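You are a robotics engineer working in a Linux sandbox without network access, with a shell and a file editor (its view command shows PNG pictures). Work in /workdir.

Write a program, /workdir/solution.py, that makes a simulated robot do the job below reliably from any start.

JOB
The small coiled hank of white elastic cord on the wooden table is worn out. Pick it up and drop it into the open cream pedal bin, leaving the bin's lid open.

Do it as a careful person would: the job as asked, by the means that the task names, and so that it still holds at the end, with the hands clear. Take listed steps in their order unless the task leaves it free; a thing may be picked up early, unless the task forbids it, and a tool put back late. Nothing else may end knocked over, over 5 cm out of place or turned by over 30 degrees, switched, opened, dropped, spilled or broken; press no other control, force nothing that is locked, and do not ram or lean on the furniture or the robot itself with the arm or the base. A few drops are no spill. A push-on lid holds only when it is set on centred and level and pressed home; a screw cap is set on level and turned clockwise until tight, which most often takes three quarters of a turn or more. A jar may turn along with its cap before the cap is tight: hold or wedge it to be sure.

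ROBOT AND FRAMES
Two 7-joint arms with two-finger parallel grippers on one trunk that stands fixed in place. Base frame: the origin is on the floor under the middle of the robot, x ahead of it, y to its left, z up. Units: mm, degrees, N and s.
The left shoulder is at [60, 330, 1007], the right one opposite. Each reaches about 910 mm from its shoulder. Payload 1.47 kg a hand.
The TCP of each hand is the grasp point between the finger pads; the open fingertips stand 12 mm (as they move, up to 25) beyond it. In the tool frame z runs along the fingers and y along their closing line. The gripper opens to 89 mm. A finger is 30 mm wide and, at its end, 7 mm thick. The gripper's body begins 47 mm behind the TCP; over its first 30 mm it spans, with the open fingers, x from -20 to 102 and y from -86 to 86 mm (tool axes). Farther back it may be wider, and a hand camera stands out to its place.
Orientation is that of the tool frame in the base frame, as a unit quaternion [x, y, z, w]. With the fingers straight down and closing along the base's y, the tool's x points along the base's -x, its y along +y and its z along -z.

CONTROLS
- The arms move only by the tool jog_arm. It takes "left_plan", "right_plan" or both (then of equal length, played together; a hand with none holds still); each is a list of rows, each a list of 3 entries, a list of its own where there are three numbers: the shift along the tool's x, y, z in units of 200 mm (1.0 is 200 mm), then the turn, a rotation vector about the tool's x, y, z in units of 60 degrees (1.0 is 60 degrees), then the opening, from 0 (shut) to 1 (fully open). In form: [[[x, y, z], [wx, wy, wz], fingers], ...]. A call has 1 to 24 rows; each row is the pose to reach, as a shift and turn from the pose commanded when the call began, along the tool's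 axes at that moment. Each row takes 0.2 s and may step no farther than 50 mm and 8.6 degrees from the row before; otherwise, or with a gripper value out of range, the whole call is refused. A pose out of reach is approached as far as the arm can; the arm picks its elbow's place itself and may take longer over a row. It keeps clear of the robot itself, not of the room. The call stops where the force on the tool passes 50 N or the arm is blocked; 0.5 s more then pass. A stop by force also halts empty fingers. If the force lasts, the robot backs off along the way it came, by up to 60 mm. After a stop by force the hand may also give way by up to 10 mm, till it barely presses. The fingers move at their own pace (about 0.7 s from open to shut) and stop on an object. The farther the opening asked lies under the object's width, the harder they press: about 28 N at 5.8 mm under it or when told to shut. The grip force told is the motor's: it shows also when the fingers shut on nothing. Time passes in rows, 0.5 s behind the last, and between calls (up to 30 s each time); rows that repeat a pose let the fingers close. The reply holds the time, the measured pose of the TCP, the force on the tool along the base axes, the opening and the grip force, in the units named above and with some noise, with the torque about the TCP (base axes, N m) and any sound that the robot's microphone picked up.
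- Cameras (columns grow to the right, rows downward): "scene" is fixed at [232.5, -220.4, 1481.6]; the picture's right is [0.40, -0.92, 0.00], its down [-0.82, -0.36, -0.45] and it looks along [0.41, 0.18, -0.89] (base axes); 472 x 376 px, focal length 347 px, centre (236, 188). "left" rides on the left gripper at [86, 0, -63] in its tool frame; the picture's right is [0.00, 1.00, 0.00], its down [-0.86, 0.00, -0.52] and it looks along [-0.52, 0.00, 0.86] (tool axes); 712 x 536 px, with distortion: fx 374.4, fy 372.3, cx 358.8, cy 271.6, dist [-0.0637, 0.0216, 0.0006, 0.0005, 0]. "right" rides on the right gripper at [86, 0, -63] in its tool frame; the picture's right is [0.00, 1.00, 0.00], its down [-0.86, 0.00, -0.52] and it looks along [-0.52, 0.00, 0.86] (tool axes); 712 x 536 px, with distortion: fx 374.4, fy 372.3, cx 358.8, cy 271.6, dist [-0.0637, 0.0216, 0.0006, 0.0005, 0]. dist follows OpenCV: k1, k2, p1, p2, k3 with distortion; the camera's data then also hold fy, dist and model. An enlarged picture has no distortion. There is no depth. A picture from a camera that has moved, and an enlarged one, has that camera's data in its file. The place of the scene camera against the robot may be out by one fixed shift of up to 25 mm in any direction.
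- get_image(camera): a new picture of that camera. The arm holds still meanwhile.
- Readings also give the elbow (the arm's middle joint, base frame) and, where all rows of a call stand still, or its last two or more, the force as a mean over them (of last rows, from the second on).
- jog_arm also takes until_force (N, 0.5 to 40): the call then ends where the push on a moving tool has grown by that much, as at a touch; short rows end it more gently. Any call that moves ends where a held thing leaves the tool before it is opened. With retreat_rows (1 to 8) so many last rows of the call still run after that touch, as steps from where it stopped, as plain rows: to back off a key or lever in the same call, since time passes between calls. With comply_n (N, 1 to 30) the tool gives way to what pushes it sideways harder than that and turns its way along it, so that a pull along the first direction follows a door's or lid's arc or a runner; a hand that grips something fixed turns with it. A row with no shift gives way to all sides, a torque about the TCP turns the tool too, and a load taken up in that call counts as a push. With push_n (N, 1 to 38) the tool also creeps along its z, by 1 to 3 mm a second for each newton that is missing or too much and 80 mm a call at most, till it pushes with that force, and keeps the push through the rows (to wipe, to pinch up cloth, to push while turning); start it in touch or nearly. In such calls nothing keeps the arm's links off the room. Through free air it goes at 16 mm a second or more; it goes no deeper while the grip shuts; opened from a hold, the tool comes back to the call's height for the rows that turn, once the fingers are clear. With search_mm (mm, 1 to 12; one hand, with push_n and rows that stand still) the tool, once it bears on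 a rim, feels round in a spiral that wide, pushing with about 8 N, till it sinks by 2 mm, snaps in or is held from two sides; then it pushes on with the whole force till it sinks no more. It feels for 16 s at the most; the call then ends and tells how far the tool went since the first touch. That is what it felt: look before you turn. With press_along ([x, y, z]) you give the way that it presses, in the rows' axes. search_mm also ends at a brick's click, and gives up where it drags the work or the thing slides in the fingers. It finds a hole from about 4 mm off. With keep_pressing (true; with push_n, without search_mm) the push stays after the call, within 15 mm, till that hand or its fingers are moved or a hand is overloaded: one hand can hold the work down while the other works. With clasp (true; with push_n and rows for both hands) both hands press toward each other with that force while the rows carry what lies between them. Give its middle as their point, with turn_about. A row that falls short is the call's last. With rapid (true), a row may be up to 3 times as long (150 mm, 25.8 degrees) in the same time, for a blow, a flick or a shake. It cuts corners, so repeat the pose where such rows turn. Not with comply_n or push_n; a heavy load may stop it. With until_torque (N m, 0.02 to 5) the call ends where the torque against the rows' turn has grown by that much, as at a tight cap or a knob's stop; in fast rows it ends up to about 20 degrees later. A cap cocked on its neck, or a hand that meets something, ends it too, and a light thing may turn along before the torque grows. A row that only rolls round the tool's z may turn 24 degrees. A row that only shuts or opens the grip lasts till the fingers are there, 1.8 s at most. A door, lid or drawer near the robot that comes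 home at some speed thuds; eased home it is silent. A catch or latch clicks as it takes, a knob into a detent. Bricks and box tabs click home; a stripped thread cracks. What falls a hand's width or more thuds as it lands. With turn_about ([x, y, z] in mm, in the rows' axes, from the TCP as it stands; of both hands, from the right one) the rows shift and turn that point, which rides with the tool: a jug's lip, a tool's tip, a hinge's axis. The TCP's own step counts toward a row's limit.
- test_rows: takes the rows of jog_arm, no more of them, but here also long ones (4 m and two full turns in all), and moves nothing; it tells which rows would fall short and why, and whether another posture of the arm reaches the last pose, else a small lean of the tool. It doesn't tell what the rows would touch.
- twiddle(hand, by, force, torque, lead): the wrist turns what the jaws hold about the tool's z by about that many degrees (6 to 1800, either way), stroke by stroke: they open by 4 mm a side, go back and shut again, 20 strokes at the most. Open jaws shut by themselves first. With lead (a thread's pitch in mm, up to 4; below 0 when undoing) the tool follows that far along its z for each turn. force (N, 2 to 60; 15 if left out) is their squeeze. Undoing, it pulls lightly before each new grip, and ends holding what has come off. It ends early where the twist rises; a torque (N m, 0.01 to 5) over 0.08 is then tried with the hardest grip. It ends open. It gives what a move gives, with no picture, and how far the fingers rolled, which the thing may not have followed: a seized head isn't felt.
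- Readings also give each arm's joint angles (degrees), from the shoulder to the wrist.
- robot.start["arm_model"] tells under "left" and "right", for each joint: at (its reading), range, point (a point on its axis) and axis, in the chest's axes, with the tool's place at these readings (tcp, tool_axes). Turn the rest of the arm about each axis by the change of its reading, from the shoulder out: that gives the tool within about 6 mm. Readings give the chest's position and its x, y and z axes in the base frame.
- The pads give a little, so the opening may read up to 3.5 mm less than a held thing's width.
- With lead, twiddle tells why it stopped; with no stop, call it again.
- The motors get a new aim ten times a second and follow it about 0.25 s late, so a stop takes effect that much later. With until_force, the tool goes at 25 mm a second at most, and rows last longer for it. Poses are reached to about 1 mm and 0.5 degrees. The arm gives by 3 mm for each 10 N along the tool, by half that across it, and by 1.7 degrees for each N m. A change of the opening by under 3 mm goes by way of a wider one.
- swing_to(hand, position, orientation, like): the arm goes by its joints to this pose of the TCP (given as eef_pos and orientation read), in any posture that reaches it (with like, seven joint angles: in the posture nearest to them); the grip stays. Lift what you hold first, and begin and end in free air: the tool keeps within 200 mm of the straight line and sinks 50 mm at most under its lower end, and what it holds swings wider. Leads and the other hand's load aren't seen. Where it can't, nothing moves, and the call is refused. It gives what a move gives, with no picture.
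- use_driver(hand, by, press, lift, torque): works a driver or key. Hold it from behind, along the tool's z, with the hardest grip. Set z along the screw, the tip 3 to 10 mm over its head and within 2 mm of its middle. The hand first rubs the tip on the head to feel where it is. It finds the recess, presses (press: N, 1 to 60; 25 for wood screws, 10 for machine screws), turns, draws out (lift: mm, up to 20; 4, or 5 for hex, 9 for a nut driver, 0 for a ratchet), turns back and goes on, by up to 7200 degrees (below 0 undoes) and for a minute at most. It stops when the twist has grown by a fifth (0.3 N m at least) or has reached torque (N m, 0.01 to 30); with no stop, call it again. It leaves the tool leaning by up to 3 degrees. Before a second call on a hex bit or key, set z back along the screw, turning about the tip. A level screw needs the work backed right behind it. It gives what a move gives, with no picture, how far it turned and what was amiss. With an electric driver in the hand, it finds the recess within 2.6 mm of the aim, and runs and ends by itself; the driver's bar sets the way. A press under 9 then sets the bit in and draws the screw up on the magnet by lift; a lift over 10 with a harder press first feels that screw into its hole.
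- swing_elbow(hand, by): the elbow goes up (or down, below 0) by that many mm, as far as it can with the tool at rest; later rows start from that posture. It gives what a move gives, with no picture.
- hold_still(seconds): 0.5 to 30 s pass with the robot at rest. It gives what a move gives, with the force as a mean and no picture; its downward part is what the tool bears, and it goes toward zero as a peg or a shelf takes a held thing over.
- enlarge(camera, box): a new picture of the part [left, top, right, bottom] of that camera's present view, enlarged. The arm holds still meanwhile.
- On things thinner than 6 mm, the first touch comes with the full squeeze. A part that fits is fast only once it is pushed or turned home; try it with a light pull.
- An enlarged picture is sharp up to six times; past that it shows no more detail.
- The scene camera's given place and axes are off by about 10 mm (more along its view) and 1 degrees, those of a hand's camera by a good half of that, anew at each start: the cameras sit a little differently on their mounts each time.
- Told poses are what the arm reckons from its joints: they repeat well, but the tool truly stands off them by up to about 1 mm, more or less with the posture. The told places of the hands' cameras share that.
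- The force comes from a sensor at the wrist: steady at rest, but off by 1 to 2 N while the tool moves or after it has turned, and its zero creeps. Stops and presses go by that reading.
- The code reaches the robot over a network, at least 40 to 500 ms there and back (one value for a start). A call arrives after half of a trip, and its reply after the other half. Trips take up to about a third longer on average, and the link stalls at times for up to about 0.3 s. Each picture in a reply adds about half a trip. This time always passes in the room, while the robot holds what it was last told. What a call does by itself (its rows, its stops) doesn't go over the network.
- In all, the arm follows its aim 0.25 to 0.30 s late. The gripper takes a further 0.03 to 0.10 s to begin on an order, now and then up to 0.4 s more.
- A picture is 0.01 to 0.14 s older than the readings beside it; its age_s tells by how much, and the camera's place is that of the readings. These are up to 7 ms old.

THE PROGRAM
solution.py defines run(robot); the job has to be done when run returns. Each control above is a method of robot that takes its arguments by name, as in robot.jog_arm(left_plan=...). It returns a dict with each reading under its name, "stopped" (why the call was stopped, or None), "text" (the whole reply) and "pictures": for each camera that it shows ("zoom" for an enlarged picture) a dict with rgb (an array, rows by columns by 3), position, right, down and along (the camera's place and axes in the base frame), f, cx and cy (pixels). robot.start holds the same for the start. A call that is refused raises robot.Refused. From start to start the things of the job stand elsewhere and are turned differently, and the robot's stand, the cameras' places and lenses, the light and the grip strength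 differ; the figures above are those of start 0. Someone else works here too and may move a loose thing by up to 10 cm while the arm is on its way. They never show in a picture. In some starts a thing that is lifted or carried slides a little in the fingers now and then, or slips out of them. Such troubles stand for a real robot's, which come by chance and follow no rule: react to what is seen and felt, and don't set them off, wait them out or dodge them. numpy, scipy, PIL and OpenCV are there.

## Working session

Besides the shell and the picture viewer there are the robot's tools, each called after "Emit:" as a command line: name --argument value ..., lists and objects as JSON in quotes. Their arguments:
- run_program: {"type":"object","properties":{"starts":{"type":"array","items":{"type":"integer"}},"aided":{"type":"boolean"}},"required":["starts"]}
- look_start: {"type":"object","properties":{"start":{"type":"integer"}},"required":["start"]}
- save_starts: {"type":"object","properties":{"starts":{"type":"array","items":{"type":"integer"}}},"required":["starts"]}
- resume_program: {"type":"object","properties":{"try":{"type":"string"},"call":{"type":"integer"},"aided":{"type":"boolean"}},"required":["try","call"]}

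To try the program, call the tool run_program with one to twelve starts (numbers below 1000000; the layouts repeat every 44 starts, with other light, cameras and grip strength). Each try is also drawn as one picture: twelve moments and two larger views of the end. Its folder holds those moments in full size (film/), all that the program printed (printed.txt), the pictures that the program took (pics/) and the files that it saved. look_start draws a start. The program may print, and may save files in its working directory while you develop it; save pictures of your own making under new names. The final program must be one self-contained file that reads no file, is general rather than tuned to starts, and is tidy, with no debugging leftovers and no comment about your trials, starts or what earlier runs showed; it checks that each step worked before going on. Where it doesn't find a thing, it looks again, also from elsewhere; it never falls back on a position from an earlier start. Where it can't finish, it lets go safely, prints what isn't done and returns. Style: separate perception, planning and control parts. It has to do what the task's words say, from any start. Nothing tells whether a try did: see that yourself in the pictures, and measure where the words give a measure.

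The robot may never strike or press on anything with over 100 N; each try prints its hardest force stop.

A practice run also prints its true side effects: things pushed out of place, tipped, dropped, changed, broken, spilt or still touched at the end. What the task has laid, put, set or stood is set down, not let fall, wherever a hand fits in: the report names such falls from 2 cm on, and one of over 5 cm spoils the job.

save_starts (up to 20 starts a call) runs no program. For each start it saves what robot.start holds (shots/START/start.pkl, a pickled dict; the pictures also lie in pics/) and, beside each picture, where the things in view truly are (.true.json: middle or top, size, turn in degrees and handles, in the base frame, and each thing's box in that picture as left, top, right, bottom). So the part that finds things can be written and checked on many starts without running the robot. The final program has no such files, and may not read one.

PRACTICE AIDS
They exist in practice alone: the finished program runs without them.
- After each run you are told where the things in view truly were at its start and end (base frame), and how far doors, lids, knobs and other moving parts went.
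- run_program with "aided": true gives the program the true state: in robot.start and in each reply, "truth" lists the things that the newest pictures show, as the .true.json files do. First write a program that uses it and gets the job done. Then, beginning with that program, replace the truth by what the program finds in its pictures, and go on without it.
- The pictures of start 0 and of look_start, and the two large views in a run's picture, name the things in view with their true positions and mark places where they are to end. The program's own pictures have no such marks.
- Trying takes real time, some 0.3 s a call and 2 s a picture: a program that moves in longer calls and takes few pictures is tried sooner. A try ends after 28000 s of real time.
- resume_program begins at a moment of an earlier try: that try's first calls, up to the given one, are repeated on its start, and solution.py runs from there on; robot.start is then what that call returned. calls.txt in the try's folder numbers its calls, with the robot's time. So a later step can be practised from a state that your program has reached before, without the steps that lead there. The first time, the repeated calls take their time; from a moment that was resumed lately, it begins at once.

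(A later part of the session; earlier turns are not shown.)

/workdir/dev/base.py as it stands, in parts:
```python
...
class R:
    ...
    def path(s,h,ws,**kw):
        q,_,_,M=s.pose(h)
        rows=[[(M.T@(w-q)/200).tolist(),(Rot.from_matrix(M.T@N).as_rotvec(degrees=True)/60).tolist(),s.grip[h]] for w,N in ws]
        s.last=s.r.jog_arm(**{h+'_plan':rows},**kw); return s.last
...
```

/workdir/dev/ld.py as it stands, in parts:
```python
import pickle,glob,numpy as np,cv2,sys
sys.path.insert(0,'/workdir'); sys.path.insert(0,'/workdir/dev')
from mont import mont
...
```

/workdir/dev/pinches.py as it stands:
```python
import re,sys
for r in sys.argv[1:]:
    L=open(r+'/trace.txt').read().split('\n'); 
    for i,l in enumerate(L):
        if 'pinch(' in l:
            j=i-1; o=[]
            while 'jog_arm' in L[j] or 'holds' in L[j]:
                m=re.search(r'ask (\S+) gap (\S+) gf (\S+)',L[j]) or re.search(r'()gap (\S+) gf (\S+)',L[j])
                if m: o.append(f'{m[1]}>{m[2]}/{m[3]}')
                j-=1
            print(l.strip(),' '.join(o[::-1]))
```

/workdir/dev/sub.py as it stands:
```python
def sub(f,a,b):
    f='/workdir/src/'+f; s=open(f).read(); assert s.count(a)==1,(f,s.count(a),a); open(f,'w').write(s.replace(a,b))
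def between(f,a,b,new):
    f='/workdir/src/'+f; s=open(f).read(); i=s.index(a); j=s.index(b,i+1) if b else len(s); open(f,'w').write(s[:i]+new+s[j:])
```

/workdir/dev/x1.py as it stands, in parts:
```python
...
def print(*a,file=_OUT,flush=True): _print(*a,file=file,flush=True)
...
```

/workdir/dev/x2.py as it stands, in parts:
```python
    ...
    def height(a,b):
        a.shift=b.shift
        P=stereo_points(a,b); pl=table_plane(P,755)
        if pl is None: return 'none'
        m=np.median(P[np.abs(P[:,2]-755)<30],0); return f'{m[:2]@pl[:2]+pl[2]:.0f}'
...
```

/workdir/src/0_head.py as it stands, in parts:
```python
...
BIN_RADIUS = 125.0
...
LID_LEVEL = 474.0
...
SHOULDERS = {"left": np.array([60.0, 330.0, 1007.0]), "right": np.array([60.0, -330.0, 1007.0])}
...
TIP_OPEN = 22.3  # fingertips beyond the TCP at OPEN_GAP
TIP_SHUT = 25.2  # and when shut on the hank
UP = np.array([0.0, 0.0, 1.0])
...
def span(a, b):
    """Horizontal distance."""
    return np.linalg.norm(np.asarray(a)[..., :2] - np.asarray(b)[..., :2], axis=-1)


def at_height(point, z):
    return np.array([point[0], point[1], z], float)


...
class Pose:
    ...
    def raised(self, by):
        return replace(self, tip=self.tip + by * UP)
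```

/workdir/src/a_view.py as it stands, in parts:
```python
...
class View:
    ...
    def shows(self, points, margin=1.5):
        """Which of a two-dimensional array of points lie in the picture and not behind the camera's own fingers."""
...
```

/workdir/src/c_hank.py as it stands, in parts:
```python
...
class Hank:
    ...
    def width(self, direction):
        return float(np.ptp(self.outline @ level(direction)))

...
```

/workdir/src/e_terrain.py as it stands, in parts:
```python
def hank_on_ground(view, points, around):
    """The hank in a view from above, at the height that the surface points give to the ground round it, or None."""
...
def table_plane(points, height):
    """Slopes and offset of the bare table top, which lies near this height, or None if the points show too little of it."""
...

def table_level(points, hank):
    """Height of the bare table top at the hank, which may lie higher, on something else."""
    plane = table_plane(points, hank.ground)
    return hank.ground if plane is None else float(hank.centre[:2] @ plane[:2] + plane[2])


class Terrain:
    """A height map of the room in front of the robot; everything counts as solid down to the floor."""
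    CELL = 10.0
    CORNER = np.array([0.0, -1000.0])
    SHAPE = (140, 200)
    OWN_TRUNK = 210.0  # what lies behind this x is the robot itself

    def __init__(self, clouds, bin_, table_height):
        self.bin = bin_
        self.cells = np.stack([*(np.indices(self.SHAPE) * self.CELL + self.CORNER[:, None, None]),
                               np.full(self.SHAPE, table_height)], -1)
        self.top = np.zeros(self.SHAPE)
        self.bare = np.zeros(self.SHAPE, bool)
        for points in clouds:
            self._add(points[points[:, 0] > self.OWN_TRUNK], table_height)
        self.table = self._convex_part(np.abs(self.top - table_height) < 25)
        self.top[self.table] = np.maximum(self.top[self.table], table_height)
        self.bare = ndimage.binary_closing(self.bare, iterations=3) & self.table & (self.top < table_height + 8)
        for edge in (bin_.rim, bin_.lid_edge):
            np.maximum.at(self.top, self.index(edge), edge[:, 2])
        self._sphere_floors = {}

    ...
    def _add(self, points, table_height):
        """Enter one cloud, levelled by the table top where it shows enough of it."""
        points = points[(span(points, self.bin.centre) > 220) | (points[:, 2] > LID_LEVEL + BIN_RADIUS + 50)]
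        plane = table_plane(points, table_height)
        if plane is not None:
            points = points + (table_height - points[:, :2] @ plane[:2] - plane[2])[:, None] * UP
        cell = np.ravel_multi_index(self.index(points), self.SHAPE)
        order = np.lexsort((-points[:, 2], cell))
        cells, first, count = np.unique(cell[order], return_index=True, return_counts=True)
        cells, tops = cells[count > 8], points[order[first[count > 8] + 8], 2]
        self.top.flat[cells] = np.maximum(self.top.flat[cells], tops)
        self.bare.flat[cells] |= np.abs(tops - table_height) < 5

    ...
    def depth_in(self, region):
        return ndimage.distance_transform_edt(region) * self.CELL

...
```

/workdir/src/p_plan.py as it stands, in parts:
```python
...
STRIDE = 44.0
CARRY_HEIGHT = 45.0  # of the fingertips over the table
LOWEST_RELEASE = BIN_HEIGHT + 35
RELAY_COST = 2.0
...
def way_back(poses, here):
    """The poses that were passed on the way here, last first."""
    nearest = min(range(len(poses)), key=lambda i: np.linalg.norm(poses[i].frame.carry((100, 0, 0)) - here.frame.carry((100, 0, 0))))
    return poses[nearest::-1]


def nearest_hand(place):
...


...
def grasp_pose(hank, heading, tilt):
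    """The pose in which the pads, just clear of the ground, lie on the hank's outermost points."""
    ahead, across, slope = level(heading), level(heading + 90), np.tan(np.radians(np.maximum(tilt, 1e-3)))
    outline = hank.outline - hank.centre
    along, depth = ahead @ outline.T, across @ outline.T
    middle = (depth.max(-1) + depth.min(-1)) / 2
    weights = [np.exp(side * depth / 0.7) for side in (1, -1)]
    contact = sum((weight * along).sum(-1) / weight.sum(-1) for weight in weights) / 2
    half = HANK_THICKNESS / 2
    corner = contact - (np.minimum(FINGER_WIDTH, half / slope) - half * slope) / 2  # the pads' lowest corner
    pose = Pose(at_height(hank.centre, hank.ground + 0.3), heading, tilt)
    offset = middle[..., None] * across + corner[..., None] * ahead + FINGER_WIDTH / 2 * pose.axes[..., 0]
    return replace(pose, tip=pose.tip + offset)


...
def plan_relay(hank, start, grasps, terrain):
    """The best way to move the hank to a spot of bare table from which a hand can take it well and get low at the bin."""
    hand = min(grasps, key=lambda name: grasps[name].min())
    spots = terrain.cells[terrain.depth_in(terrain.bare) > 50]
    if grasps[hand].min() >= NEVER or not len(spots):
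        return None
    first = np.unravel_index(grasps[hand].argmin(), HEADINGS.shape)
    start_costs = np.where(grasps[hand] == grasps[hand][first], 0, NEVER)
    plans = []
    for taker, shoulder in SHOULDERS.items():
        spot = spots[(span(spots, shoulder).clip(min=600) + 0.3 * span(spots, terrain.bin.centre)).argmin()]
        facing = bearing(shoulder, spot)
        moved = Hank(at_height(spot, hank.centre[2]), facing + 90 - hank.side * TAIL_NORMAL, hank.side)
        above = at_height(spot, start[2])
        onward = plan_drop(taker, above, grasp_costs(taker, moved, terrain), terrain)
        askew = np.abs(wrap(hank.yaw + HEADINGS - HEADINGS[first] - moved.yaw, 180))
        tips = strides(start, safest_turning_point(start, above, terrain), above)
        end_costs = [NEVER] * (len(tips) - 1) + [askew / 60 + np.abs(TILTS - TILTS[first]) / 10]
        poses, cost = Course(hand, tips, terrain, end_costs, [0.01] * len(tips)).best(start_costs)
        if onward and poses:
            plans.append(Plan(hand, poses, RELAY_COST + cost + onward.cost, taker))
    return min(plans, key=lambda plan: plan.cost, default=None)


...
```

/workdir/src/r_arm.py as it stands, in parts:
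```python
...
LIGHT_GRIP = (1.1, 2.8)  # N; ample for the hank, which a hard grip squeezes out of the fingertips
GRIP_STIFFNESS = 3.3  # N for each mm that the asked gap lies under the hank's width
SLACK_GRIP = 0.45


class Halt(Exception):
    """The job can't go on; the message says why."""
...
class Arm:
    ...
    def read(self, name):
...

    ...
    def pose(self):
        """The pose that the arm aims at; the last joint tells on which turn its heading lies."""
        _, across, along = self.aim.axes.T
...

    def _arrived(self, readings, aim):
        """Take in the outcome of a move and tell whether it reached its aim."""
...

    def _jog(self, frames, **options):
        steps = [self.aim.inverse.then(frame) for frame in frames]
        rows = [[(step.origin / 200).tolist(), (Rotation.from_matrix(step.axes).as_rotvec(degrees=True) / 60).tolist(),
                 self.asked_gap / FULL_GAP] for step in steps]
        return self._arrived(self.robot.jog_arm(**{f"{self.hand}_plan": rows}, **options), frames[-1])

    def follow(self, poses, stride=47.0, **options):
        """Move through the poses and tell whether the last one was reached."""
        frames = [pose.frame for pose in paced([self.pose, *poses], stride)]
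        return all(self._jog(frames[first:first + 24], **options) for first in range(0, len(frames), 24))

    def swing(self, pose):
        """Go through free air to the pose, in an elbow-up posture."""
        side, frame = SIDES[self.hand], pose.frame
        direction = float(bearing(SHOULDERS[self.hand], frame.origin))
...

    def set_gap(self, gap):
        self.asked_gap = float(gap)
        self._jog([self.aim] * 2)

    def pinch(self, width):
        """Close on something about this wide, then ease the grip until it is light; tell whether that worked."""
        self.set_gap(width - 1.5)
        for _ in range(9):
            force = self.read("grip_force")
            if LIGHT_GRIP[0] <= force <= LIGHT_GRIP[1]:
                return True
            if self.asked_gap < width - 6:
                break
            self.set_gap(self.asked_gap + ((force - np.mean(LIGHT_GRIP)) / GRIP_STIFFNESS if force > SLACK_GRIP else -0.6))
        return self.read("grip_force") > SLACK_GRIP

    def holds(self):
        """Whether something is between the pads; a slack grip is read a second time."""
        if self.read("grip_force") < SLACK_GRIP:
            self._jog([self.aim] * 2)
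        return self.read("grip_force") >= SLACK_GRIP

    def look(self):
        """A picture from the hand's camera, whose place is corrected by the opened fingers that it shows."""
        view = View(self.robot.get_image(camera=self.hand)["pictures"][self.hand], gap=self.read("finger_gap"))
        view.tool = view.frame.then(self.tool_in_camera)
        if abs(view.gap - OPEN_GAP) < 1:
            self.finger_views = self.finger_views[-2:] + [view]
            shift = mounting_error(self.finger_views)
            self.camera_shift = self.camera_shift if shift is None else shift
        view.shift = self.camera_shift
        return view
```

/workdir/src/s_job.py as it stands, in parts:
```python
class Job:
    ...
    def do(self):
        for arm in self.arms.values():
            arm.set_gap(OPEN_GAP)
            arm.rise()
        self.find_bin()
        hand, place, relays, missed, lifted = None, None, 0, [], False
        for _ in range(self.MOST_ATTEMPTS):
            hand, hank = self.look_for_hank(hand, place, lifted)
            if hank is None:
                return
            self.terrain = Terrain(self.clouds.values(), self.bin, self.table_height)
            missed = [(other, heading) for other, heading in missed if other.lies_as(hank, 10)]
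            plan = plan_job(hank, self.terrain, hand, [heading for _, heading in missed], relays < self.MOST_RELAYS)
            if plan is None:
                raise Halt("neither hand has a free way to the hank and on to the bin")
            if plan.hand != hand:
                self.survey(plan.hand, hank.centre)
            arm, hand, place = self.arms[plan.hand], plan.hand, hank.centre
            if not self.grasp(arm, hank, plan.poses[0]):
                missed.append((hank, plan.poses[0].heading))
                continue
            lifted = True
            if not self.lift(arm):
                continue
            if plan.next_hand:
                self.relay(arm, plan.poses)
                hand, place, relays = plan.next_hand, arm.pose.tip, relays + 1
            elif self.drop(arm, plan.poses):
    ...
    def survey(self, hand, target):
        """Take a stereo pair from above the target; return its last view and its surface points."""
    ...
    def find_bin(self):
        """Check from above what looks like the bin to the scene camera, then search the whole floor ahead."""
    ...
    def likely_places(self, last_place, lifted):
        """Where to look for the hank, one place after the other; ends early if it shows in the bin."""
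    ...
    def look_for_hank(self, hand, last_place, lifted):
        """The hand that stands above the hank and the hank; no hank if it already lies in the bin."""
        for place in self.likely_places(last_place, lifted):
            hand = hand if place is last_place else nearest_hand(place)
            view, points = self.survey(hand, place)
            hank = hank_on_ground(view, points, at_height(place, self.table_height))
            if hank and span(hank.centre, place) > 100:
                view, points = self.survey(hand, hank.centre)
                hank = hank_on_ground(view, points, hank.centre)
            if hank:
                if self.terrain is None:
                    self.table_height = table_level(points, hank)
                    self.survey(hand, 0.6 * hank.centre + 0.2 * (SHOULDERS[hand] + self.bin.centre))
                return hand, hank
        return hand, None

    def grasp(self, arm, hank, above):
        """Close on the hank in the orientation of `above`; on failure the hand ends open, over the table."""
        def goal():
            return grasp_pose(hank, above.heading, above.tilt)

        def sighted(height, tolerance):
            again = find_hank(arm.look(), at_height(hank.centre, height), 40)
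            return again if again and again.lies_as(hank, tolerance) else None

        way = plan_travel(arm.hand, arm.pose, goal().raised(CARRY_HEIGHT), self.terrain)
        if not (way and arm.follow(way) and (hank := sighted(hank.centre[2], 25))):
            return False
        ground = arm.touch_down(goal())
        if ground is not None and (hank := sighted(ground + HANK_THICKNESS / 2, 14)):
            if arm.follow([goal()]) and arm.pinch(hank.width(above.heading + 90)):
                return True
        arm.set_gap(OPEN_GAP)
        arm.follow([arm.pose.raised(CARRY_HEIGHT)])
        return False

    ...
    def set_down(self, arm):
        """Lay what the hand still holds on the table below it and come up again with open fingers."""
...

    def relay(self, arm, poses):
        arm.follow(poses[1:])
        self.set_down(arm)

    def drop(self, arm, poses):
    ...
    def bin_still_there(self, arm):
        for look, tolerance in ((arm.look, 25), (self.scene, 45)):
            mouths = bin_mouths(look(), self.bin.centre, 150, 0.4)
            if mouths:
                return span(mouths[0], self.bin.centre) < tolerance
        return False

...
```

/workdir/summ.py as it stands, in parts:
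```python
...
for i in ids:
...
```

```bash
cd /workdir && awk '/^grasp\(right/{p=1} /^look_for_hank\(/{p=0} p' runs/032_start17/trace.txt | grep -v "mounting\|plan_travel\|follow" | cut -c1-190 | sed 's/el \[.*\]//; s/jog_arm//' | head -40; python dev/pinches.py runs/030_* runs/032_* | cut -c1-200
```

```text
grasp(right, Hank([673.3  74.4 753.9] yaw 56 side 1 sc 0.74), Pose([673.3  74.4 795.4] 30 10)) ...
    #42 t88.2  right n8 [674.3, 75.7, 823.5] ask 55.0 gap 55.0 gf 0.0 F [1.1, -0.2, 1.3]   
  #43 get_image {'camera': 'right'} 
  find_hank([673.3  74.4 753.9], 40) -> Hank([671.6  71.7 753.9] yaw 56 side 1 sc 0.75)
      #44 t90.6  right n1 [671.7, 72.7, 796.2] ask 55.0 gap 55.0 gf 0.1 F [1.0, -0.5, 0.2]   
      #45 t93.7  right n13 [672.1, 73.4, 775.1] ask 55.0 gap 55.0 gf 0.2 F [0.0, 0.0, 0.3]  stopped in row 10 (right hand): the force on the tool changed by as m
  touch_down(right, Pose([675.6  74.9 753.3] 30 10)) -> 750.6
  #46 get_image {'camera': 'right'} 
  find_hank([671.6  71.7 754.1], 40) -> Hank([672.3  72.  754.1] yaw 56 side 1 sc 0.69)
    #47 t95.9  right n1 [672.4, 72.3, 778.1] ask 55.0 gap 55.0 gf 0.1 F [0.0, 0.4, 0.1]   
    #48 t98.3  right n2 [672.3, 72.4, 778.3] ask 23.8 gap 24.6 gf 0.6 F [-0.3, -0.3, 2.0]   
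    #49 t99.8  right n2 [672.3, 72.4, 778.3] ask 23.4 gap 24.6 gf 0.6 F [0.0, -0.3, 2.9]   
    #50 t101.2  right n2 [672.3, 72.4, 778.3] ask 23.0 gap 24.6 gf 0.8 F [0.0, -0.3, 3.0]   
    #51 t102.6  right n2 [672.3, 72.4, 778.3] ask 22.6 gap 24.6 gf 4.5 F [0.1, -0.3, 3.1]   
    #52 t104.0  right n2 [672.3, 72.4, 778.3] ask 23.4 gap 24.6 gf 4.5 F [0.2, -0.3, 3.1]   
    #53 t105.9  right n2 [672.4, 71.9, 778.2] ask 24.2 gap 25.0 gf 0.9 F [1.2, -1.1, 2.6]   
    #54 t107.3  right n2 [672.1, 72.2, 778.2] ask 23.9 gap 25.0 gf 0.9 F [1.0, -1.2, 2.5]   
    #55 t108.7  right n2 [672.0, 72.4, 778.2] ask 23.6 gap 25.0 gf 2.2 F [0.9, -0.7, 2.8]   
  pinch(right, 25.3) -> True
grasp -> True
lift(right) ...
    #56 t110.0  right n1 [671.1, 71.6, 818.2] ask 23.6 gap 25.0 gf 2.2 F [-0.1, -0.2, -1.4]   
  holds(right) -> True
lift -> True
drop(right, [27: ..Pose([ 470. -292.  380.] 90 20)]) ...
    #57 t114.9  right n19 [461.9, -300.1, 691.4] ask 23.6 gap 23.8 gf 0.0 F [0.1, 0.8, 0.1] 
    #58 t116.3  right n2 [462.0, -300.4, 691.4] ask 23.6 gap 23.8 gf 0.0 F [0.0, 0.2, 0.3]   
  holds(right) -> False
    #59 t117.6  right n2 [461.9, -300.4, 691.4] ask 23.6 gap 23.8 gf 0.0 F [-0.1, 0.1, 0.2]   
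  holds(right) -> False
  #60 t119.5  right n2 [461.9, -300.4, 691.4] ask 55.0 gap 54.2 gf 0.0 F [-0.1, 0.1, 0.1]   
drop -> False
pinch(right, 25.1) -> True 23.6>24.7/2.9 23.9>24.7/3.3 24.3>24.7/1.0 24.0>24.7/1.5
pinch(left, 24.6) -> True 23.1>24.4/2.5
pinch(left, 26.2) -> True 24.7>26.4/5.9 25.9>26.0/0.8 25.6>26.0/0.4 25.0>26.0/5.1 25.9>26.0/1.4
pinch(right, 26.6) -> True 25.1>26.8/4.2 25.8>26.8/4.2 26.5>26.4/0.2 25.9>26.4/0.0 25.3>26.4/3.6 25.8>25.6/0.1 25.2>25.6/0.0 24.6>26.8/0.0 24.0>25.2/2.2
pinch(left, 24.9) -> True 23.4>25.2/3.8 24.0>25.2/2.4
pinch(right, 25.2) -> True 23.7>24.7/1.2
pinch(left, 25.3) -> True 23.8>25.2/2.4
pinch(left, 25.2) -> True 23.7>25.3/3.7 24.2>25.3/3.3 24.6>25.3/2.2
pinch(left, 25.1) -> True 23.6>24.4/3.1 24.0>24.4/2.3
pinch(left, 25.2) -> True 23.7>25.3/4.4 24.4>25.3/0.0 23.8>25.3/4.7 24.7>25.3/2.2
pinch(left, 25.8) -> True 24.3>25.2/3.4 24.7>25.2/2.0
pinch(left, 25.2) -> True 23.7>25.2/3.3 24.1>25.2/3.5 24.6>25.2/0.6 24.2>25.2/0.7 23.8>25.2/4.4 24.5>25.2/1.0 24.2>25.2/0.2 23.6>25.2/3.7 24.2>25.2/4.7 25.0>25.2/0.8
pinch(left, 25.8) -> True 24.3>24.4/1.2
pinch(left, 25.3) -> True 23.8>24.8/3.0 24.1>24.8/2.5
pinch(left, 25.2) -> True 23.7>25.2/3.2 24.1>25.2/2.9 24.4>25.2/2.6
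pinch(left, 25.3) -> True 23.8>25.2/4.8 24.7>25.6/0.8 24.3>25.6/0.7 23.9>25.6/5.1 24.9>25.2/1.2
pinch(left, 25.3) -> True 23.8>25.2/4.1 24.5>25.2/3.6 25.0>25.2/0.9 24.6>25.2/1.3
pinch(right, 25.1) -> True 23.6>24.5/1.0 23.3>24.5/0.9 23.0>24.5/2.5
pinch(left, 25.1) -> True 23.6>25.2/3.6 24.1>25.2/3.1 24.5>25.2/3.4 24.9>25.2/1.6
pinch(right, 25.3) -> True 23.8>24.8/1.3
pinch(left, 25.2) -> True 23.7>25.4/1.7
pinch(right, 25.3) -> True 23.8>24.6/0.6 23.4>24.6/0.6 23.0>24.6/0.8 22.6>24.6/4.5 23.4>24.6/4.5 24.2>25.0/0.9 23.9>25.0/0.9 23.6>25.0/2.2
pinch(left, 24.7) -> True 23.2>24.5/3.4 23.6>24.5/3.2 24.0>24.5/3.7 24.5>24.8/0.6 24.1>24.8/1.2
pinch(left, 26.6) -> True 25.1>25.9/1.5
pinch(left, 24.2) -> True 22.7>22.9/0.1 22.1>22.9/0.2 21.5>22.0/1.3
pinch(left, 23.6) -> True 22.1>21.6/0.2 21.5>21.6/0.2 20.9>21.6/0.4 20.3>19.6/0.0 19.7>19.6/0.1 19.1>19.6/0.1 18.5>18.7/1.8
pinch(left, 25.2) -> True 23.7>24.4/0.8 23.3>24.4/0.5 22.9>24.4/4.2 23.6>25.1/3.6 24.1>25.1/4.4 24.8>25.1/0.4 24.2>25.1/1.0 23.9>25.1/0.8 23.6>25.1/4.2 24.3>25.1/2.2
pinch(left, 25.8) -> True 24.3>26.2/4.9 25.2>25.5/2.4
pinch(right, 30.6) -> True 29.1>30.3/2.7
pinch(right, 26.6) -> False 25.1>25.2/0.1 24.5>25.2/0.1 23.9>24.4/25.3 31.0>30.7/0.1 30.4>30.7/0.1 29.8>29.9/0.1 29.2>29.9/0.2 28.6>29.3/0.5 28.2>29.3/0.1 27.6>27.5/0.1
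pinch(right, 28.1) -> True 26.6>26.7/0.4 26.0>26.7/0.7 25.6>26.7/0.1 25.0>25.5/0.1 24.4>24.9/1.3
pinch(right, 26.2) -> False 24.7>24.9/0.1 24.1>24.9/0.1 23.5>24.4/3.3 23.9>24.4/0.5 23.5>24.4/0.4 22.9>24.4/2.9 23.2>24.4/3.3 23.6>24.4/3.2 24.0>24.4/2.9 24.2>24.1/0.0
pinch(left, 31.0) -> True 29.5>31.3/5.1 30.4>31.3/0.0 29.8>31.3/2.7
pinch(right, 25.2) -> True 23.7>26.1/6.5 25.1>24.9/0.6 24.7>24.9/0.0 24.1>24.9/0.3 23.5>24.9/4.2 24.1>25.5/3.4 24.6>25.2/0.5 24.1>25.2/2.6
pinch(left, 31.0) -> True 29.5>28.8/0.1 28.9>28.8/0.4 28.3>28.8/0.2 27.7>27.5/0.6 27.2>27.5/1.1
pinch(left, 25.2) -> True 23.7>23.9/0.0 23.1>23.9/0.0 22.5>25.1/8.1 24.4>25.1/2.0
```

```bash
cd /workdir && cat > /tmp/ed1.py <<'E'
import sys; sys.path.insert(0,'/workdir/dev')
from sub import *
sub('0_head.py','TIP_SHUT = 25.2','TIP_SHUT = 25.4')
sub('p_plan.py','hank.ground + 0.3), heading','hank.ground + GROUND_CLEARANCE), heading')
sub('p_plan.py','CARRY_HEIGHT = 45.0  # of the fingertips over the table\n','GROUND_CLEARANCE = 0.5  # of the fingertips while they grasp\nCARRY_HEIGHT = 45.0  # and while they carry\n')
# terrain: levelling as a function
between('e_terrain.py','def table_level(','class Terrain','''def table_level(points, hank):
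    """Height of the bare table top at the hank, which may lie higher, on something else."""
    plane = table_plane(points, hank.ground)
    return hank.ground if plane is None else float(hank.centre[:2] @ plane[:2] + plane[2])


def levelled(points, table_height):
    """The points, set so that the table top is level and at this height if they show enough of it."""
    plane = table_plane(points, table_height)
    return points if plane is None else points + (table_height - points[:, :2] @ plane[:2] - plane[2])[:, None] * UP


''')
sub('e_terrain.py','''        """Enter one cloud, levelled by the table top where it shows enough of it."""
        points = points[(span(points, self.bin.centre) > 220) | (points[:, 2] > LID_LEVEL + BIN_RADIUS + 50)]
        plane = table_plane(points, table_height)
        if plane is not None:
            points = points + (table_height - points[:, :2] @ plane[:2] - plane[2])[:, None] * UP
''','''        """Enter one cloud, apart from the bin, whose shape is known."""
        points = points[(span(points, self.bin.centre) > 220) | (points[:, 2] > LID_LEVEL + BIN_RADIUS + 50)]
''')
sub('e_terrain.py','self._add(points[points[:, 0] > self.OWN_TRUNK], table_height)','self._add(levelled(points[points[:, 0] > self.OWN_TRUNK], table_height), table_height)')
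# arm
sub('r_arm.py','''        return self._arrived(self.robot.jog_arm(**{f"{self.hand}_plan": rows}, **options), frames[-1])
''','''        try:
            return self._arrived(self.robot.jog_arm(**{f"{self.hand}_plan": rows}, **options), frames[-1])
        except self.robot.Refused:
            return False

    def settle(self):
        """Let the arm come to rest; later moves are reckoned from where it really is."""
        self.readings = self.robot.hold_still(seconds=SETTLING_TIME)
        self.aim = self.frame
''')
sub('r_arm.py','SLACK_GRIP = 0.45\n','SLACK_GRIP = 0.45\nSETTLING_TIME = 1.2\n')
between('r_arm.py','    def set_gap(','    def holds(','''    def set_gap(self, gap):
        self.asked_gap = float(gap)
        self._jog([self.aim] * 3)

    def pinch(self, pose, width):
        """Close lightly on something about this wide, in a pose just off the ground; tell whether that worked."""
        self.follow([pose])
        self.settle()
        self.follow([pose])
        free, gap = self.read("force")[2], width - 1.3
        for _ in range(8):
            self.set_gap(gap + 4)  # small steps would be lost in the gripper's play
            self.set_gap(gap)
            force = self.read("grip_force")
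            if self.read("force")[2] - free > 1.5:
                self.follow([self.pose.raised(0.5)])
            elif LIGHT_GRIP[0] <= force <= LIGHT_GRIP[1]:
                return True
            gap += min((force - np.mean(LIGHT_GRIP)) / GRIP_STIFFNESS, 1.5) if force > SLACK_GRIP else -0.9
            if gap < width - 6:
                return False
        return SLACK_GRIP < force < 2 * LIGHT_GRIP[1]

''')
sub('r_arm.py','''    def look(self):
        """A picture from the hand's camera, whose place is corrected by the opened fingers that it shows."""
''','''    def look(self, at_rest=True):
        """A picture from the hand's camera, whose place is corrected by the opened fingers that it shows."""
        if at_rest:
            self.settle()
''')
# job
sub('s_job.py','if arm.follow([goal()]) and arm.pinch(hank.width(above.heading + 90)):','if arm.pinch(goal(), hank.width(above.heading + 90)):')
sub('s_job.py','''        for look, tolerance in ((arm.look, 25), (self.scene, 45)):''','''        for look, tolerance in ((lambda: arm.look(at_rest=False), 25), (self.scene, 45)):''')
sub('s_job.py','''        arm.follow(poses[1:])
        self.set_down(arm)
''','''        if not arm.follow(poses[1:]):
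            arm.follow(way_back(poses, arm.pose))
        self.set_down(arm)
''')
between('s_job.py','        for place in self.likely_places(last_place, lifted):','    def grasp(','''        for place in self.likely_places(last_place, lifted):
            hand = hand if place is last_place else nearest_hand(place)
            hank = self.survey_hank(hand, at_height(place, self.table_height))
            if hank and span(hank.centre, place) > 100:
                hank = self.survey_hank(hand, hank.centre)
            if hank:
                if self.terrain is None:
                    self.survey(hand, 0.6 * hank.centre + 0.2 * (SHOULDERS[hand] + self.bin.centre))
                return hand, hank
        return hand, None

    def survey_hank(self, hand, place):
        """The hank near this place, or None; the first look at it also measures the table's height."""
        view, points = self.survey(hand, place)
        if self.terrain is not None:
            return hank_on_ground(view, levelled(points, self.table_height), place)
        hank = hank_on_ground(view, points, place)
        if hank:
            self.table_height = table_level(points, hank)
        return hank

''')
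sub('s_job.py','''            if plan is None:
                raise Halt("neither hand has a free way to the hank and on to the bin")
''','''            if plan is None:
                if blocked:
                    raise Halt("neither hand has a free way to the hank and on to the bin")
                self.clouds, self.terrain, place, blocked = {}, None, None, True
                self.find_bin()
                continue
''')
sub('s_job.py','hand, place, relays, missed, lifted = None, None, 0, [], False','hand, place, relays, missed, lifted, blocked = None, None, 0, [], False, False')
sub('p_plan.py','''    spots = terrain.cells[terrain.depth_in(terrain.bare) > 50]
''','''    room = terrain.depth_in(terrain.bare)
    spots, cramped = terrain.cells[room > 50], (90 - room[room > 50]).clip(min=0)
''')
sub('p_plan.py','''(span(spots, shoulder).clip(min=600) + 0.3 * span(spots, terrain.bin.centre)).argmin()]''','''(span(spots, shoulder).clip(min=600) + 0.3 * span(spots, terrain.bin.centre) + cramped).argmin()]''')
E
python /tmp/ed1.py && ./build.sh dbg
```

```text
1143 solution.py
```

Emit:
run_program --starts '[3,6,17,19,22,24,25,27,28,29]'

```text
start 3: the program ran to its end; ended at 112 s after 73 calls; force stops 0; side effects: none; picture: runs/035_start3/film.png
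truly, at the start (base frame, mm): elastic cord hank middle [464.0, 632.0, 753.0], turned -26.0 degrees; pedal bin middle [581.0, -58.0, 172.0], turned 77.0 degrees; die press lever middle [584.0, 768.0, 881.0], turned to -0.0 degrees (shut 0.0, open 36.0)
truly, at the end (base frame, mm): elastic cord hank middle [606.0, -3.0, 26.0], turned 151.0 degrees; pedal bin middle [581.0, -58.0, 172.0], turned 77.0 degrees; die press lever middle [584.0, 768.0, 881.0], turned to -0.0 degrees (shut 0.0, open 36.0)
truly, parts that move: die press lever turns from 0 (shut) to 36 (open) degrees: -0 at the start, -0 to -0 on the way, -0 at the end; pedal bin lid turns from 0 (shut) to 94 (open) degrees: 94 at the start, 94 to 94 on the way, 94 at the end; pedal turns from 0 (shut) to 6 (open) degrees: -0 at the start, -0 to -0 on the way, -0 at the end
Done: the hank lies in the bin.

start 6: the program ran to its end; ended at 111 s after 57 calls; force stops 0; side effects: none; picture: runs/035_start6/film.png
truly, at the start (base frame, mm): elastic cord hank middle [718.0, 149.0, 753.0], turned -60.0 degrees; pedal bin middle [619.0, -290.0, 172.0], turned -144.0 degrees; sponge middle [840.0, -515.0, 816.0]; cotton square middle [926.0, -100.0, 763.0], its own corners [[924.0, 46.0, 764.0], [786.0, -90.0, 763.0], [923.0, -231.0, 763.0], [1061.0, -96.0, 763.0]], 100% lying open; wool pressing mat middle [932.0, -100.0, 756.0], turned -135.0 degrees
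truly, at the end (base frame, mm): elastic cord hank middle [582.0, -295.0, 27.0], turned 167.0 degrees; pedal bin middle [619.0, -290.0, 172.0], turned -144.0 degrees
truly, parts that move: pedal bin lid turns from 0 (shut) to 94 (open) degrees: 94 at the start, 94 to 94 on the way, 94 at the end; left craft cupboard door turns from 0 (shut) to 108 (open) degrees: 0 at the start, 0 to 0 on the way, 0 at the end
Done: the hank lies in the bin.

start 17: the program ran to its end; ended at 115 s after 62 calls; force stops 0; side effects: none; picture: runs/035_start17/film.png
truly, at the start (base frame, mm): elastic cord hank middle [906.0, 287.0, 753.0], turned -4.0 degrees; pedal bin middle [465.0, -297.0, 172.0], turned 87.0 degrees; sponge middle [875.0, -479.0, 816.0]; cotton square middle [961.0, -64.0, 763.0], its own corners [[959.0, 81.0, 764.0], [822.0, -54.0, 763.0], [958.0, -196.0, 763.0], [1097.0, -60.0, 763.0]], 100% lying open; wool pressing mat middle [967.0, -65.0, 756.0], turned -135.0 degrees
truly, at the end (base frame, mm): elastic cord hank middle [975.0, 322.0, 753.0], turned -15.0 degrees; pedal bin middle [465.0, -297.0, 172.0], turned 87.0 degrees
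Not done: the hank is not in the bin, because neither hand has a free way to the hank and on to the bin.

start 19: the program ran to its end; ended at 87 s after 55 calls; force stops 0; side effects: none; picture: runs/035_start19/film.png
truly, at the start (base frame, mm): elastic cord hank middle [798.0, 105.0, 753.0], turned 140.0 degrees; pedal bin middle [560.0, -130.0, 172.0], turned 112.0 degrees
truly, at the end (base frame, mm): elastic cord hank middle [597.0, -83.0, 26.0], turned 72.0 degrees; pedal bin middle [560.0, -130.0, 172.0], turned 112.0 degrees
truly, parts that move: pedal bin lid turns from 0 (shut) to 94 (open) degrees: 94 at the start, 94 to 94 on the way, 94 at the end; pedal turns from 0 (shut) to 6 (open) degrees: -0 at the start, -0 to -0 on the way, -0 at the end
Done: the hank lies in the bin.

start 22: the program ran to its end; ended at 229 s after 155 calls; force stops 0; side effects: none; picture: runs/035_start22/film.png
truly, at the start (base frame, mm): elastic cord hank middle [832.0, 256.0, 753.0], turned -76.0 degrees; pedal bin middle [518.0, -262.0, 172.0], turned 105.0 degrees
truly, at the end (base frame, mm): elastic cord hank middle [496.0, -270.0, 27.0], turned -22.0 degrees; pedal bin middle [518.0, -262.0, 172.0], turned 105.0 degrees
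truly, parts that move: pedal bin lid turns from 0 (shut) to 94 (open) degrees: 94 at the start, 94 to 94 on the way, 94 at the end; left craft cupboard door turns from 0 (shut) to 108 (open) degrees: 0 at the start, 0 to 0 on the way, 0 at the end; pedal turns from 0 (shut) to 6 (open) degrees: -0 at the start, -0 to -0 on the way, -0 at the end
Done: the hank lies in the bin.

start 24: the program ran to its end; ended at 104 s after 62 calls; force stops 0; side effects: none; picture: runs/035_start24/film.png
truly, at the start (base frame, mm): elastic cord hank middle [722.0, 100.0, 753.0], turned 99.0 degrees; pedal bin middle [485.0, -338.0, 172.0], turned -56.0 degrees
truly, at the end (base frame, mm): elastic cord hank middle [473.0, -383.0, 27.0], turned 18.0 degrees; pedal bin middle [485.0, -338.0, 172.0], turned -56.0 degrees
truly, parts that move: pedal bin lid turns from 0 (shut) to 94 (open) degrees: 94 at the start, 94 to 94 on the way, 94 at the end; left craft cupboard door turns from 0 (shut) to 108 (open) degrees: 0 at the start, 0 to 0 on the way, 0 at the end; pedal turns from 0 (shut) to 6 (open) degrees: -0 at the start, -0 to -0 on the way, -0 at the end
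Done: the hank lies in the bin.

start 25: the program ran to its end; ended at 154 s after 84 calls; force stops 0; side effects: none; picture: runs/035_start25/film.png
truly, at the start (base frame, mm): elastic cord hank middle [825.0, 91.0, 753.0], turned -92.0 degrees; pedal bin middle [445.0, 97.0, 172.0], turned 38.0 degrees
truly, at the end (base frame, mm): elastic cord hank middle [470.0, 142.0, 27.0], turned -155.0 degrees; pedal bin middle [445.0, 97.0, 172.0], turned 38.0 degrees
truly, parts that move: pedal bin lid turns from 0 (shut) to 94 (open) degrees: 94 at the start, 94 to 94 on the way, 94 at the end; pedal turns from 0 (shut) to 6 (open) degrees: -0 at the start, -0 to -0 on the way, -0 at the end
Done: the hank lies in the bin.

start 27: the program ran to its end; ended at 174 s after 117 calls; force stops 0; side effects: none; picture: runs/035_start27/film.png
truly, at the start (base frame, mm): elastic cord hank middle [764.0, 58.0, 753.0], turned -168.0 degrees; pedal bin middle [552.0, -112.0, 172.0], turned 20.0 degrees; sponge middle [805.0, -479.0, 816.0]
truly, at the end (base frame, mm): elastic cord hank middle [596.0, -111.0, 26.0], turned -77.0 degrees; pedal bin middle [552.0, -112.0, 172.0], turned 20.0 degrees
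truly, parts that move: pedal bin lid turns from 0 (shut) to 94 (open) degrees: 94 at the start, 94 to 94 on the way, 94 at the end; left craft cupboard door turns from 0 (shut) to 108 (open) degrees: 0 at the start, 0 to 0 on the way, 0 at the end; pedal turns from 0 (shut) to 6 (open) degrees: -0 at the start, -0 to -0 on the way, -0 at the end
Done: the hank lies in the bin.

start 28: the program ran to its end; ended at 134 s after 79 calls; force stops 0; side effects: elastic hank was dropped, not set down; picture: runs/035_start28/film.png
truly, at the start (base frame, mm): elastic cord hank middle [783.0, 125.0, 753.0], turned -36.0 degrees; pedal bin middle [381.0, 67.0, 172.0], turned 56.0 degrees
truly, at the end (base frame, mm): elastic cord hank middle [415.0, 9.0, 26.0], turned -17.0 degrees; pedal bin middle [381.0, 67.0, 172.0], turned 56.0 degrees
truly, parts that move: pedal bin lid turns from 0 (shut) to 94 (open) degrees: 94 at the start, 94 to 94 on the way, 94 at the end
Done: the hank lies in the bin.

start 29: the program ran to its end; ended at 91 s after 55 calls; force stops 0; side effects: none; picture: runs/035_start29/film.png
truly, at the start (base frame, mm): elastic cord hank middle [747.0, 6.0, 753.0], turned -54.0 degrees; pedal bin middle [414.0, -225.0, 172.0], turned -3.0 degrees
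truly, at the end (base frame, mm): elastic cord hank middle [397.0, -215.0, 27.0], turned -46.0 degrees; pedal bin middle [414.0, -225.0, 172.0], turned -3.0 degrees
truly, parts that move: pedal bin lid turns from 0 (shut) to 94 (open) degrees: 94 at the start, 94 to 94 on the way, 94 at the end; pedal turns from 0 (shut) to 6 (open) degrees: -0 at the start, -0 to -0 on the way, -0 at the end
Done: the hank lies in the bin.
```

```bash
cd /workdir && python dev/summ.py 35; cat > dev/pinches.py <<'E'
import re,sys
for r in sys.argv[1:]:
    L=open(r+'/trace.txt').read().split('\n'); 
    for i,l in enumerate(L):
        if 'pinch(' in l:
            j=i-1; o=[]
            while 'find_hank' not in L[j]:
                m=re.search(r'n(\d) \[\S+ \S+ (\S+)\] ask (\S+) gap (\S+) gf (\S+) F \[\S+ \S+ (\S+)\]',L[j])
                if m: o.append(m)
                j-=1
            o=o[::-1]; g=[m for m in o if m[1]=='3'][1::2]
            nxt=next((re.search(r'gap (\S+) gf (\S+)',x) for x in L[i:i+5] if 'jog_arm' in x),None)
            w=re.search(r' (\S+) (\S+)\), (\S+)\) -> (\w)',l)
            print(r.split('start')[1],f't{w[2]} w{w[3]} {w[4]} z{o[0][2]}/{o[2][2]} F{o[2][6]}:',' '.join(f'{m[3]}>{m[4]}/{m[5]}({m[6]})' for m in g),'L',nxt[1],nxt[2])
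E
python dev/pinches.py runs/035_*
```

```text
035_start3 surveys 4 
     462,632,750 l c0.43 h-54 t0 z421 t5 pinch 25.3/2.3 LEFT@[465.3, 634.0, 820.4] LEFT@[465.3, 634.0, 820.5] LIFTLOSS 
     460,636,753 l c0.41 h-30 t0 z422 t5 pinch 25.3/2.3 seen ok
035_start6 surveys 3 
     716,155,754 l c2.11 h-84 t0 z546 t40 pinch 25.3/2.2 seen ok
035_start17 surveys 7 
     902,285,753 l>r c2.36 h-24 t45 z795 t45 GRASPFAIL NOPLAN NOPLAN
035_start19 surveys 3 
     795,102,760 l c0.99 h-60 t25 z422 t20 pinch 24.8/2.4 seen ok
035_start22 surveys 7 
     833,255,750 l>r c2.14 h48 t35 z792 t35 pinch 29.7/1.1 LIFTLOSS 
     832,255,750 l>r c2.17 h48 t35 z792 t35 pinch 28.5/2.6 LEFT@[832.4, 255.2, 812.2] LIFTLOSS 
     832,257,750 l>r c2.14 h48 t35 z792 t35 pinch 27.9/1.3 LIFTLOSS 
     832,258,752 l>r c2.16 h48 t35 z794 t35 pinch 27.6/1.1 
     617,67,752 r c0.12 h30 t0 z380 t5 pinch 25.2/1.3 seen ok
035_start24 surveys 4 
     717,99,754 r c1.07 h66 t25 z380 t0 pinch 24.4/2.2 seen ok
035_start25 surveys 4 
     825,96,750 l>l c2.24 h30 t45 z792 t45 pinch 27.5/1.8 
     646,81,752 l c0.10 h-30 t0 z380 t5 pinch 25.6/2.6 seen ok
035_start27 surveys 5 
     760,63,742 l c1.06 h-36 t15 z420 t15 pinch 24.1/0.0 GRASPFAIL 
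     762,59,742 l>r c2.18 h-24 t15 z784 t15 pinch 24.8/1.8 
     622,62,742 r c0.07 h30 t0 z380 t0 pinch 25.5/2.5 seen ok
035_start28 surveys 6 
     782,125,752 l c0.52 h-60 t20 z380 t5 GRASPFAIL 
     843,179,754 l c0.85 h-42 t30 z380 t5 pinch 24.4/1.1 DROPFAIL seen
035_start29 surveys 3 
     744,6,754 l c0.94 h-78 t25 z422 t10 pinch 23.5/1.4 seen ok
19 t25 w24.9 T z779.1/780.1 F0.0: 23.6>24.5/1.0(0.4) 23.3>24.8/3.4(0.1) 23.8>24.8/2.4(0.0) L 24.8 2.5
22 t35 w30.8 T z779.7/779.6 F0.0: 29.5>29.7/1.1(0.5) L 28.8 0.2
22 t35 w30.8 T z779.5/779.8 F-0.1: 29.5>30.0/0.1(0.3) 28.6>29.1/0.2(0.6) 27.7>28.5/2.6(0.5) L 27.3 0.0
22 t35 w30.2 T z779.2/779.6 F0.1: 28.9>29.1/0.4(1.5) 28.0>28.5/0.8(0.5) 27.7>27.9/1.3(0.0) L 27.6 0.1
22 t35 w29.6 T z779.7/779.5 F-0.1: 28.3>28.5/0.1(-0.1) 27.4>27.9/0.7(0.0) 27.1>27.6/1.1(0.1) L 27.6 0.9
22 t0 w25.8 T z774.1/775.5 F0.3: 24.5>25.2/1.3(0.1) L 25.2 1.9
24 t25 w26.6 T z778.0/779.0 F-0.2: 25.3>24.9/0.1(-0.2) 24.4>24.4/0.1(0.0) 23.5>24.4/2.2(-0.2) L 24.4 1.8
25 t45 w31.0 T z778.5/778.1 F0.3: 29.7>30.0/0.1(0.2) 28.8>28.8/0.1(0.1) 27.9>27.9/0.0(0.2) 27.0>27.5/0.9(0.2) 26.6>27.5/1.8(0.2) L 27.5 2.3
25 t0 w25.8 T z775.2/775.9 F0.0: 24.5>25.6/2.6(1.4) L 25.6 3.3
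27 t15 w29.9 F z776.9/778.3 F-0.2: 28.6>28.9/0.2(0.3) 27.7>28.1/0.3(0.5) 26.8>27.4/0.4(1.2) 25.9>26.3/0.3(2.2) 25.0>25.2/0.0(1.2) 24.1>25.2/2.5(1.4) 24.3>24.1/0.1(1.6) L 55.1 0.1
27 t15 w25.3 T z777.1/778.4 F0.0: 24.0>24.8/0.7(0.1) 23.6>24.8/1.8(0.0) L 24.8 2.4
27 t0 w25.1 T z775.6/775.4 F0.1: 23.8>25.5/4.1(0.4) 24.5>25.5/2.5(0.3) L 25.5 2.2
28 t30 w25.3 T z779.6/780.3 F0.0: 24.0>24.4/1.1(0.2) L 24.4 0.3
29 t25 w25.8 T z779.3/780.0 F0.0: 24.5>24.1/0.0(0.1) 23.6>24.1/0.1(0.6) 22.7>23.5/1.4(0.3) L 23.5 1.3
3 t0 w25.2 T z775.5/775.6 F0.0: 23.9>25.3/2.3(-0.2) L 23.9 0.1
3 t0 w25.3 T z775.2/776.0 F0.1: 24.0>25.3/2.3(0.1) L 25.3 2.2
6 t0 w25.2 T z774.2/775.5 F0.3: 23.9>25.3/2.9(0.1) 24.2>25.3/3.3(0.2) 24.6>25.3/0.5(0.1) 24.1>25.3/2.2(0.4) L 25.3 1.9
```

```bash
cd /workdir; grep -h "table_level" runs/035_*/trace.txt | sed 's/.*Hank/Hank/'; awk '/^grasp\(/{p=1} /^look_for_hank\(/{p=0} p' runs/035_start17/trace.txt | grep -v "mounting\|follow" | cut -c1-170 | sed 's/el \[.*\]//; s/jog_arm//' | head -20; awk '/^lift\(/{p=1} /^look_for_hank\(/{p=0} p' runs/035_start28/trace.txt | grep -v "mounting\|follow" | cut -c1-170 | sed 's/el \[.*\]//; s/jog_arm//' | head -16; cat dev/x1.py
```

```text
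Hank([902.2 285.1 753.7] yaw 0 side 1 sc 0.82)) -> 751.0
Hank([968.2 319.9 758.4] yaw -14 side 1 sc 0.83)) -> 754.9
Hank([795.5 102.9 760.9] yaw 142 side 1 sc 0.80)) -> 757.4
Hank([833.3 255.4 750.4] yaw -76 side 1 sc 0.80)) -> 747.8
Hank([717.5  99.9 754. ] yaw 102 side 1 sc 0.79)) -> 751.0
Hank([825.2  96.8 750.8] yaw -90 side 1 sc 0.79)) -> 749.2
Hank([760.6  63.1 742.6] yaw -168 side 1 sc 0.79)) -> 738.7
Hank([782.5 125.2 752.9] yaw -34 side 1 sc 0.81)) -> 749.4
Hank([744.2   6.3 754.7] yaw -54 side 1 sc 0.82)) -> 750.7
Hank([462.6 632.6 750.4] yaw -24 side 1 sc 0.80)) -> 747.2
Hank([716.6 155.2 754.2] yaw -58 side 1 sc 0.78)) -> 751.4
grasp(left, Hank([902.2 285.1 753.7] yaw 0 side 1 sc 0.82), Pose([902.2 285.1 795.2] -24 45)) ...
  plan_travel(left, Pose([ 591.2  161.8 1074.9] -14 30), Pose([912.9 281.1 806.3] -24 45)) -> [14: ..Pose([912.9 281.1 806.3] -24 45)]
    #29 t57.4  left n14 [896.3, 289.3, 823.9] ask 55.0 gap 55.0 gf 0.1 F [-0.2, -0.8, 1.0]   
  #30 t59.6 hold_still left n0 [896.4, 289.0, 824.4] ask 0.0 gap 55.0 gf 0.0 F [-0.1, -0.7, 1.2]   
  #31 get_image {'camera': 'left'} 
  find_hank([902.2 285.1 753.7], 40) -> None
grasp -> False
lift(left) ...
    #57 t95.4  left n1 [845.1, 182.0, 827.2] ask 24.0 gap 24.4 gf 0.3 F [-0.1, -0.2, 1.0]   
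    #58 t96.6  left n2 [844.8, 182.0, 825.0] ask 24.0 gap 24.4 gf 0.5 F [0.0, 0.0, 0.1]   
  holds(left) -> True
lift -> True
drop(left, [23: ..Pose([382.  64. 380.] -138 5)]) ...
    #59 t100.7  left n16 [383.1, 64.1, 694.9] ask 24.0 gap 24.1 gf 0.1 F [0.2, 0.1, -0.4]   
    #60 t101.9  left n2 [383.6, 63.4, 694.7] ask 24.0 gap 24.1 gf 0.1 F [0.1, -0.4, -0.4] 
  holds(left) -> False
    #61 t103.1  left n2 [383.6, 63.4, 694.8] ask 24.0 gap 24.1 gf 0.0 F [0.0, -0.4, -0.4]   
  holds(left) -> False
  #62 t104.9  left n3 [383.6, 63.4, 694.7] ask 55.0 gap 54.9 gf 0.0 F [0.1, -0.3, -0.3]   
drop -> False


# ---- experiment: hold statistics
def run(robot):
    global LIGHT_GRIP
    job=Job(_Spy(robot)); _LOG.clear()
    for arm in job.arms.values(): arm.set_gap(OPEN_GAP); arm.rise()
    job.find_bin(); place=None; hand=None; home=None; shots=[]
    try:
      for cyc in range(NCYC):
        LIGHT_GRIP=LEVELS[cyc%len(LEVELS)]
        hand,hank=job.look_for_hank(hand,place,False); _LOG.clear()
        T=job.terrain=Terrain(job.clouds.values(),job.bin,job.table_height)
        if home is None:
            d=T.depth_in(T.bare)*(span(T.cells,SHOULDERS['left'])<600); home=T.cells.reshape(-1,3)[d.argmax()]; print('home',home,d.max())
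        c=grasp_costs('left',hank,T)
        if hand!='left': job.survey('left',hank.centre); hand='left'
        k=np.unravel_index(c.argmin(),c.shape); arm=job.arms['left']; place=hank.centre
        above=Pose(at_height(hank.centre,hank.ground+45),HEADINGS[k],TILTS[k]); st={}
        op=Arm.pinch
        def pinch(a,w):
            n=job.robot.n; v0=a.finger_views[-1].rgb; r=op(a,w); st.update(w=round(w,1),gap=float(a.read('finger_gap')),gf=float(a.read('grip_force')),calls=job.robot.n-n,ok=bool(r))
            shots.append([cyc,v0,a.look().rgb]); return r
        Arm.pinch=pinch; ok=job.pick(arm,hank,above); Arm.pinch=op
        head=f"C{cyc} lvl {LIGHT_GRIP[0]} side {hank.side} tilt {above.tilt:.0f} off {wrap(hank.side*(above.heading+90-hank.yaw)-62,180):.0f} {st}"
        if not ok: print(head,'PICKFAIL' if not st.get('ok') else 'LIFTLOSS'); continue
        t0=arm.readings['time_s']; H=Pose(at_height(home,above.tip[2]),float(bearing(SHOULDERS['left'],home)),0.); out=[]
        ok=arm.follow([H]) and arm.holds()
        for rep in range(8):
            if not ok: break
            out.append(f"{arm.read('finger_gap')}/{arm.read('grip_force')}")
            ok=arm.follow([replace(H,tip=H.tip+[0,45*np.sin(j*np.pi/6),20-20*np.cos(j*np.pi/6)]) for j in range(1,13)]) and arm.holds()
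        print(head,'OK' if ok else 'LOST',round(arm.readings['time_s']-t0,1),' '.join(out))
        job.let_go(arm,H if ok else arm.pose); place=arm.pose.tip
    except Halt as e: print('halt',e)
    pickle.dump([[s[0]]+[im[250:480,200:520] for im in s[1:]] for s in shots],open('shots.pkl','wb'))
_print=print; _OUT=open('res.txt','w')
def print(*a,file=_OUT,flush=True): _print(*a,file=file,flush=True)
NCYC=14; LEVELS=[(1.1,2.7),(1.1,2.7),(5,9)]
```

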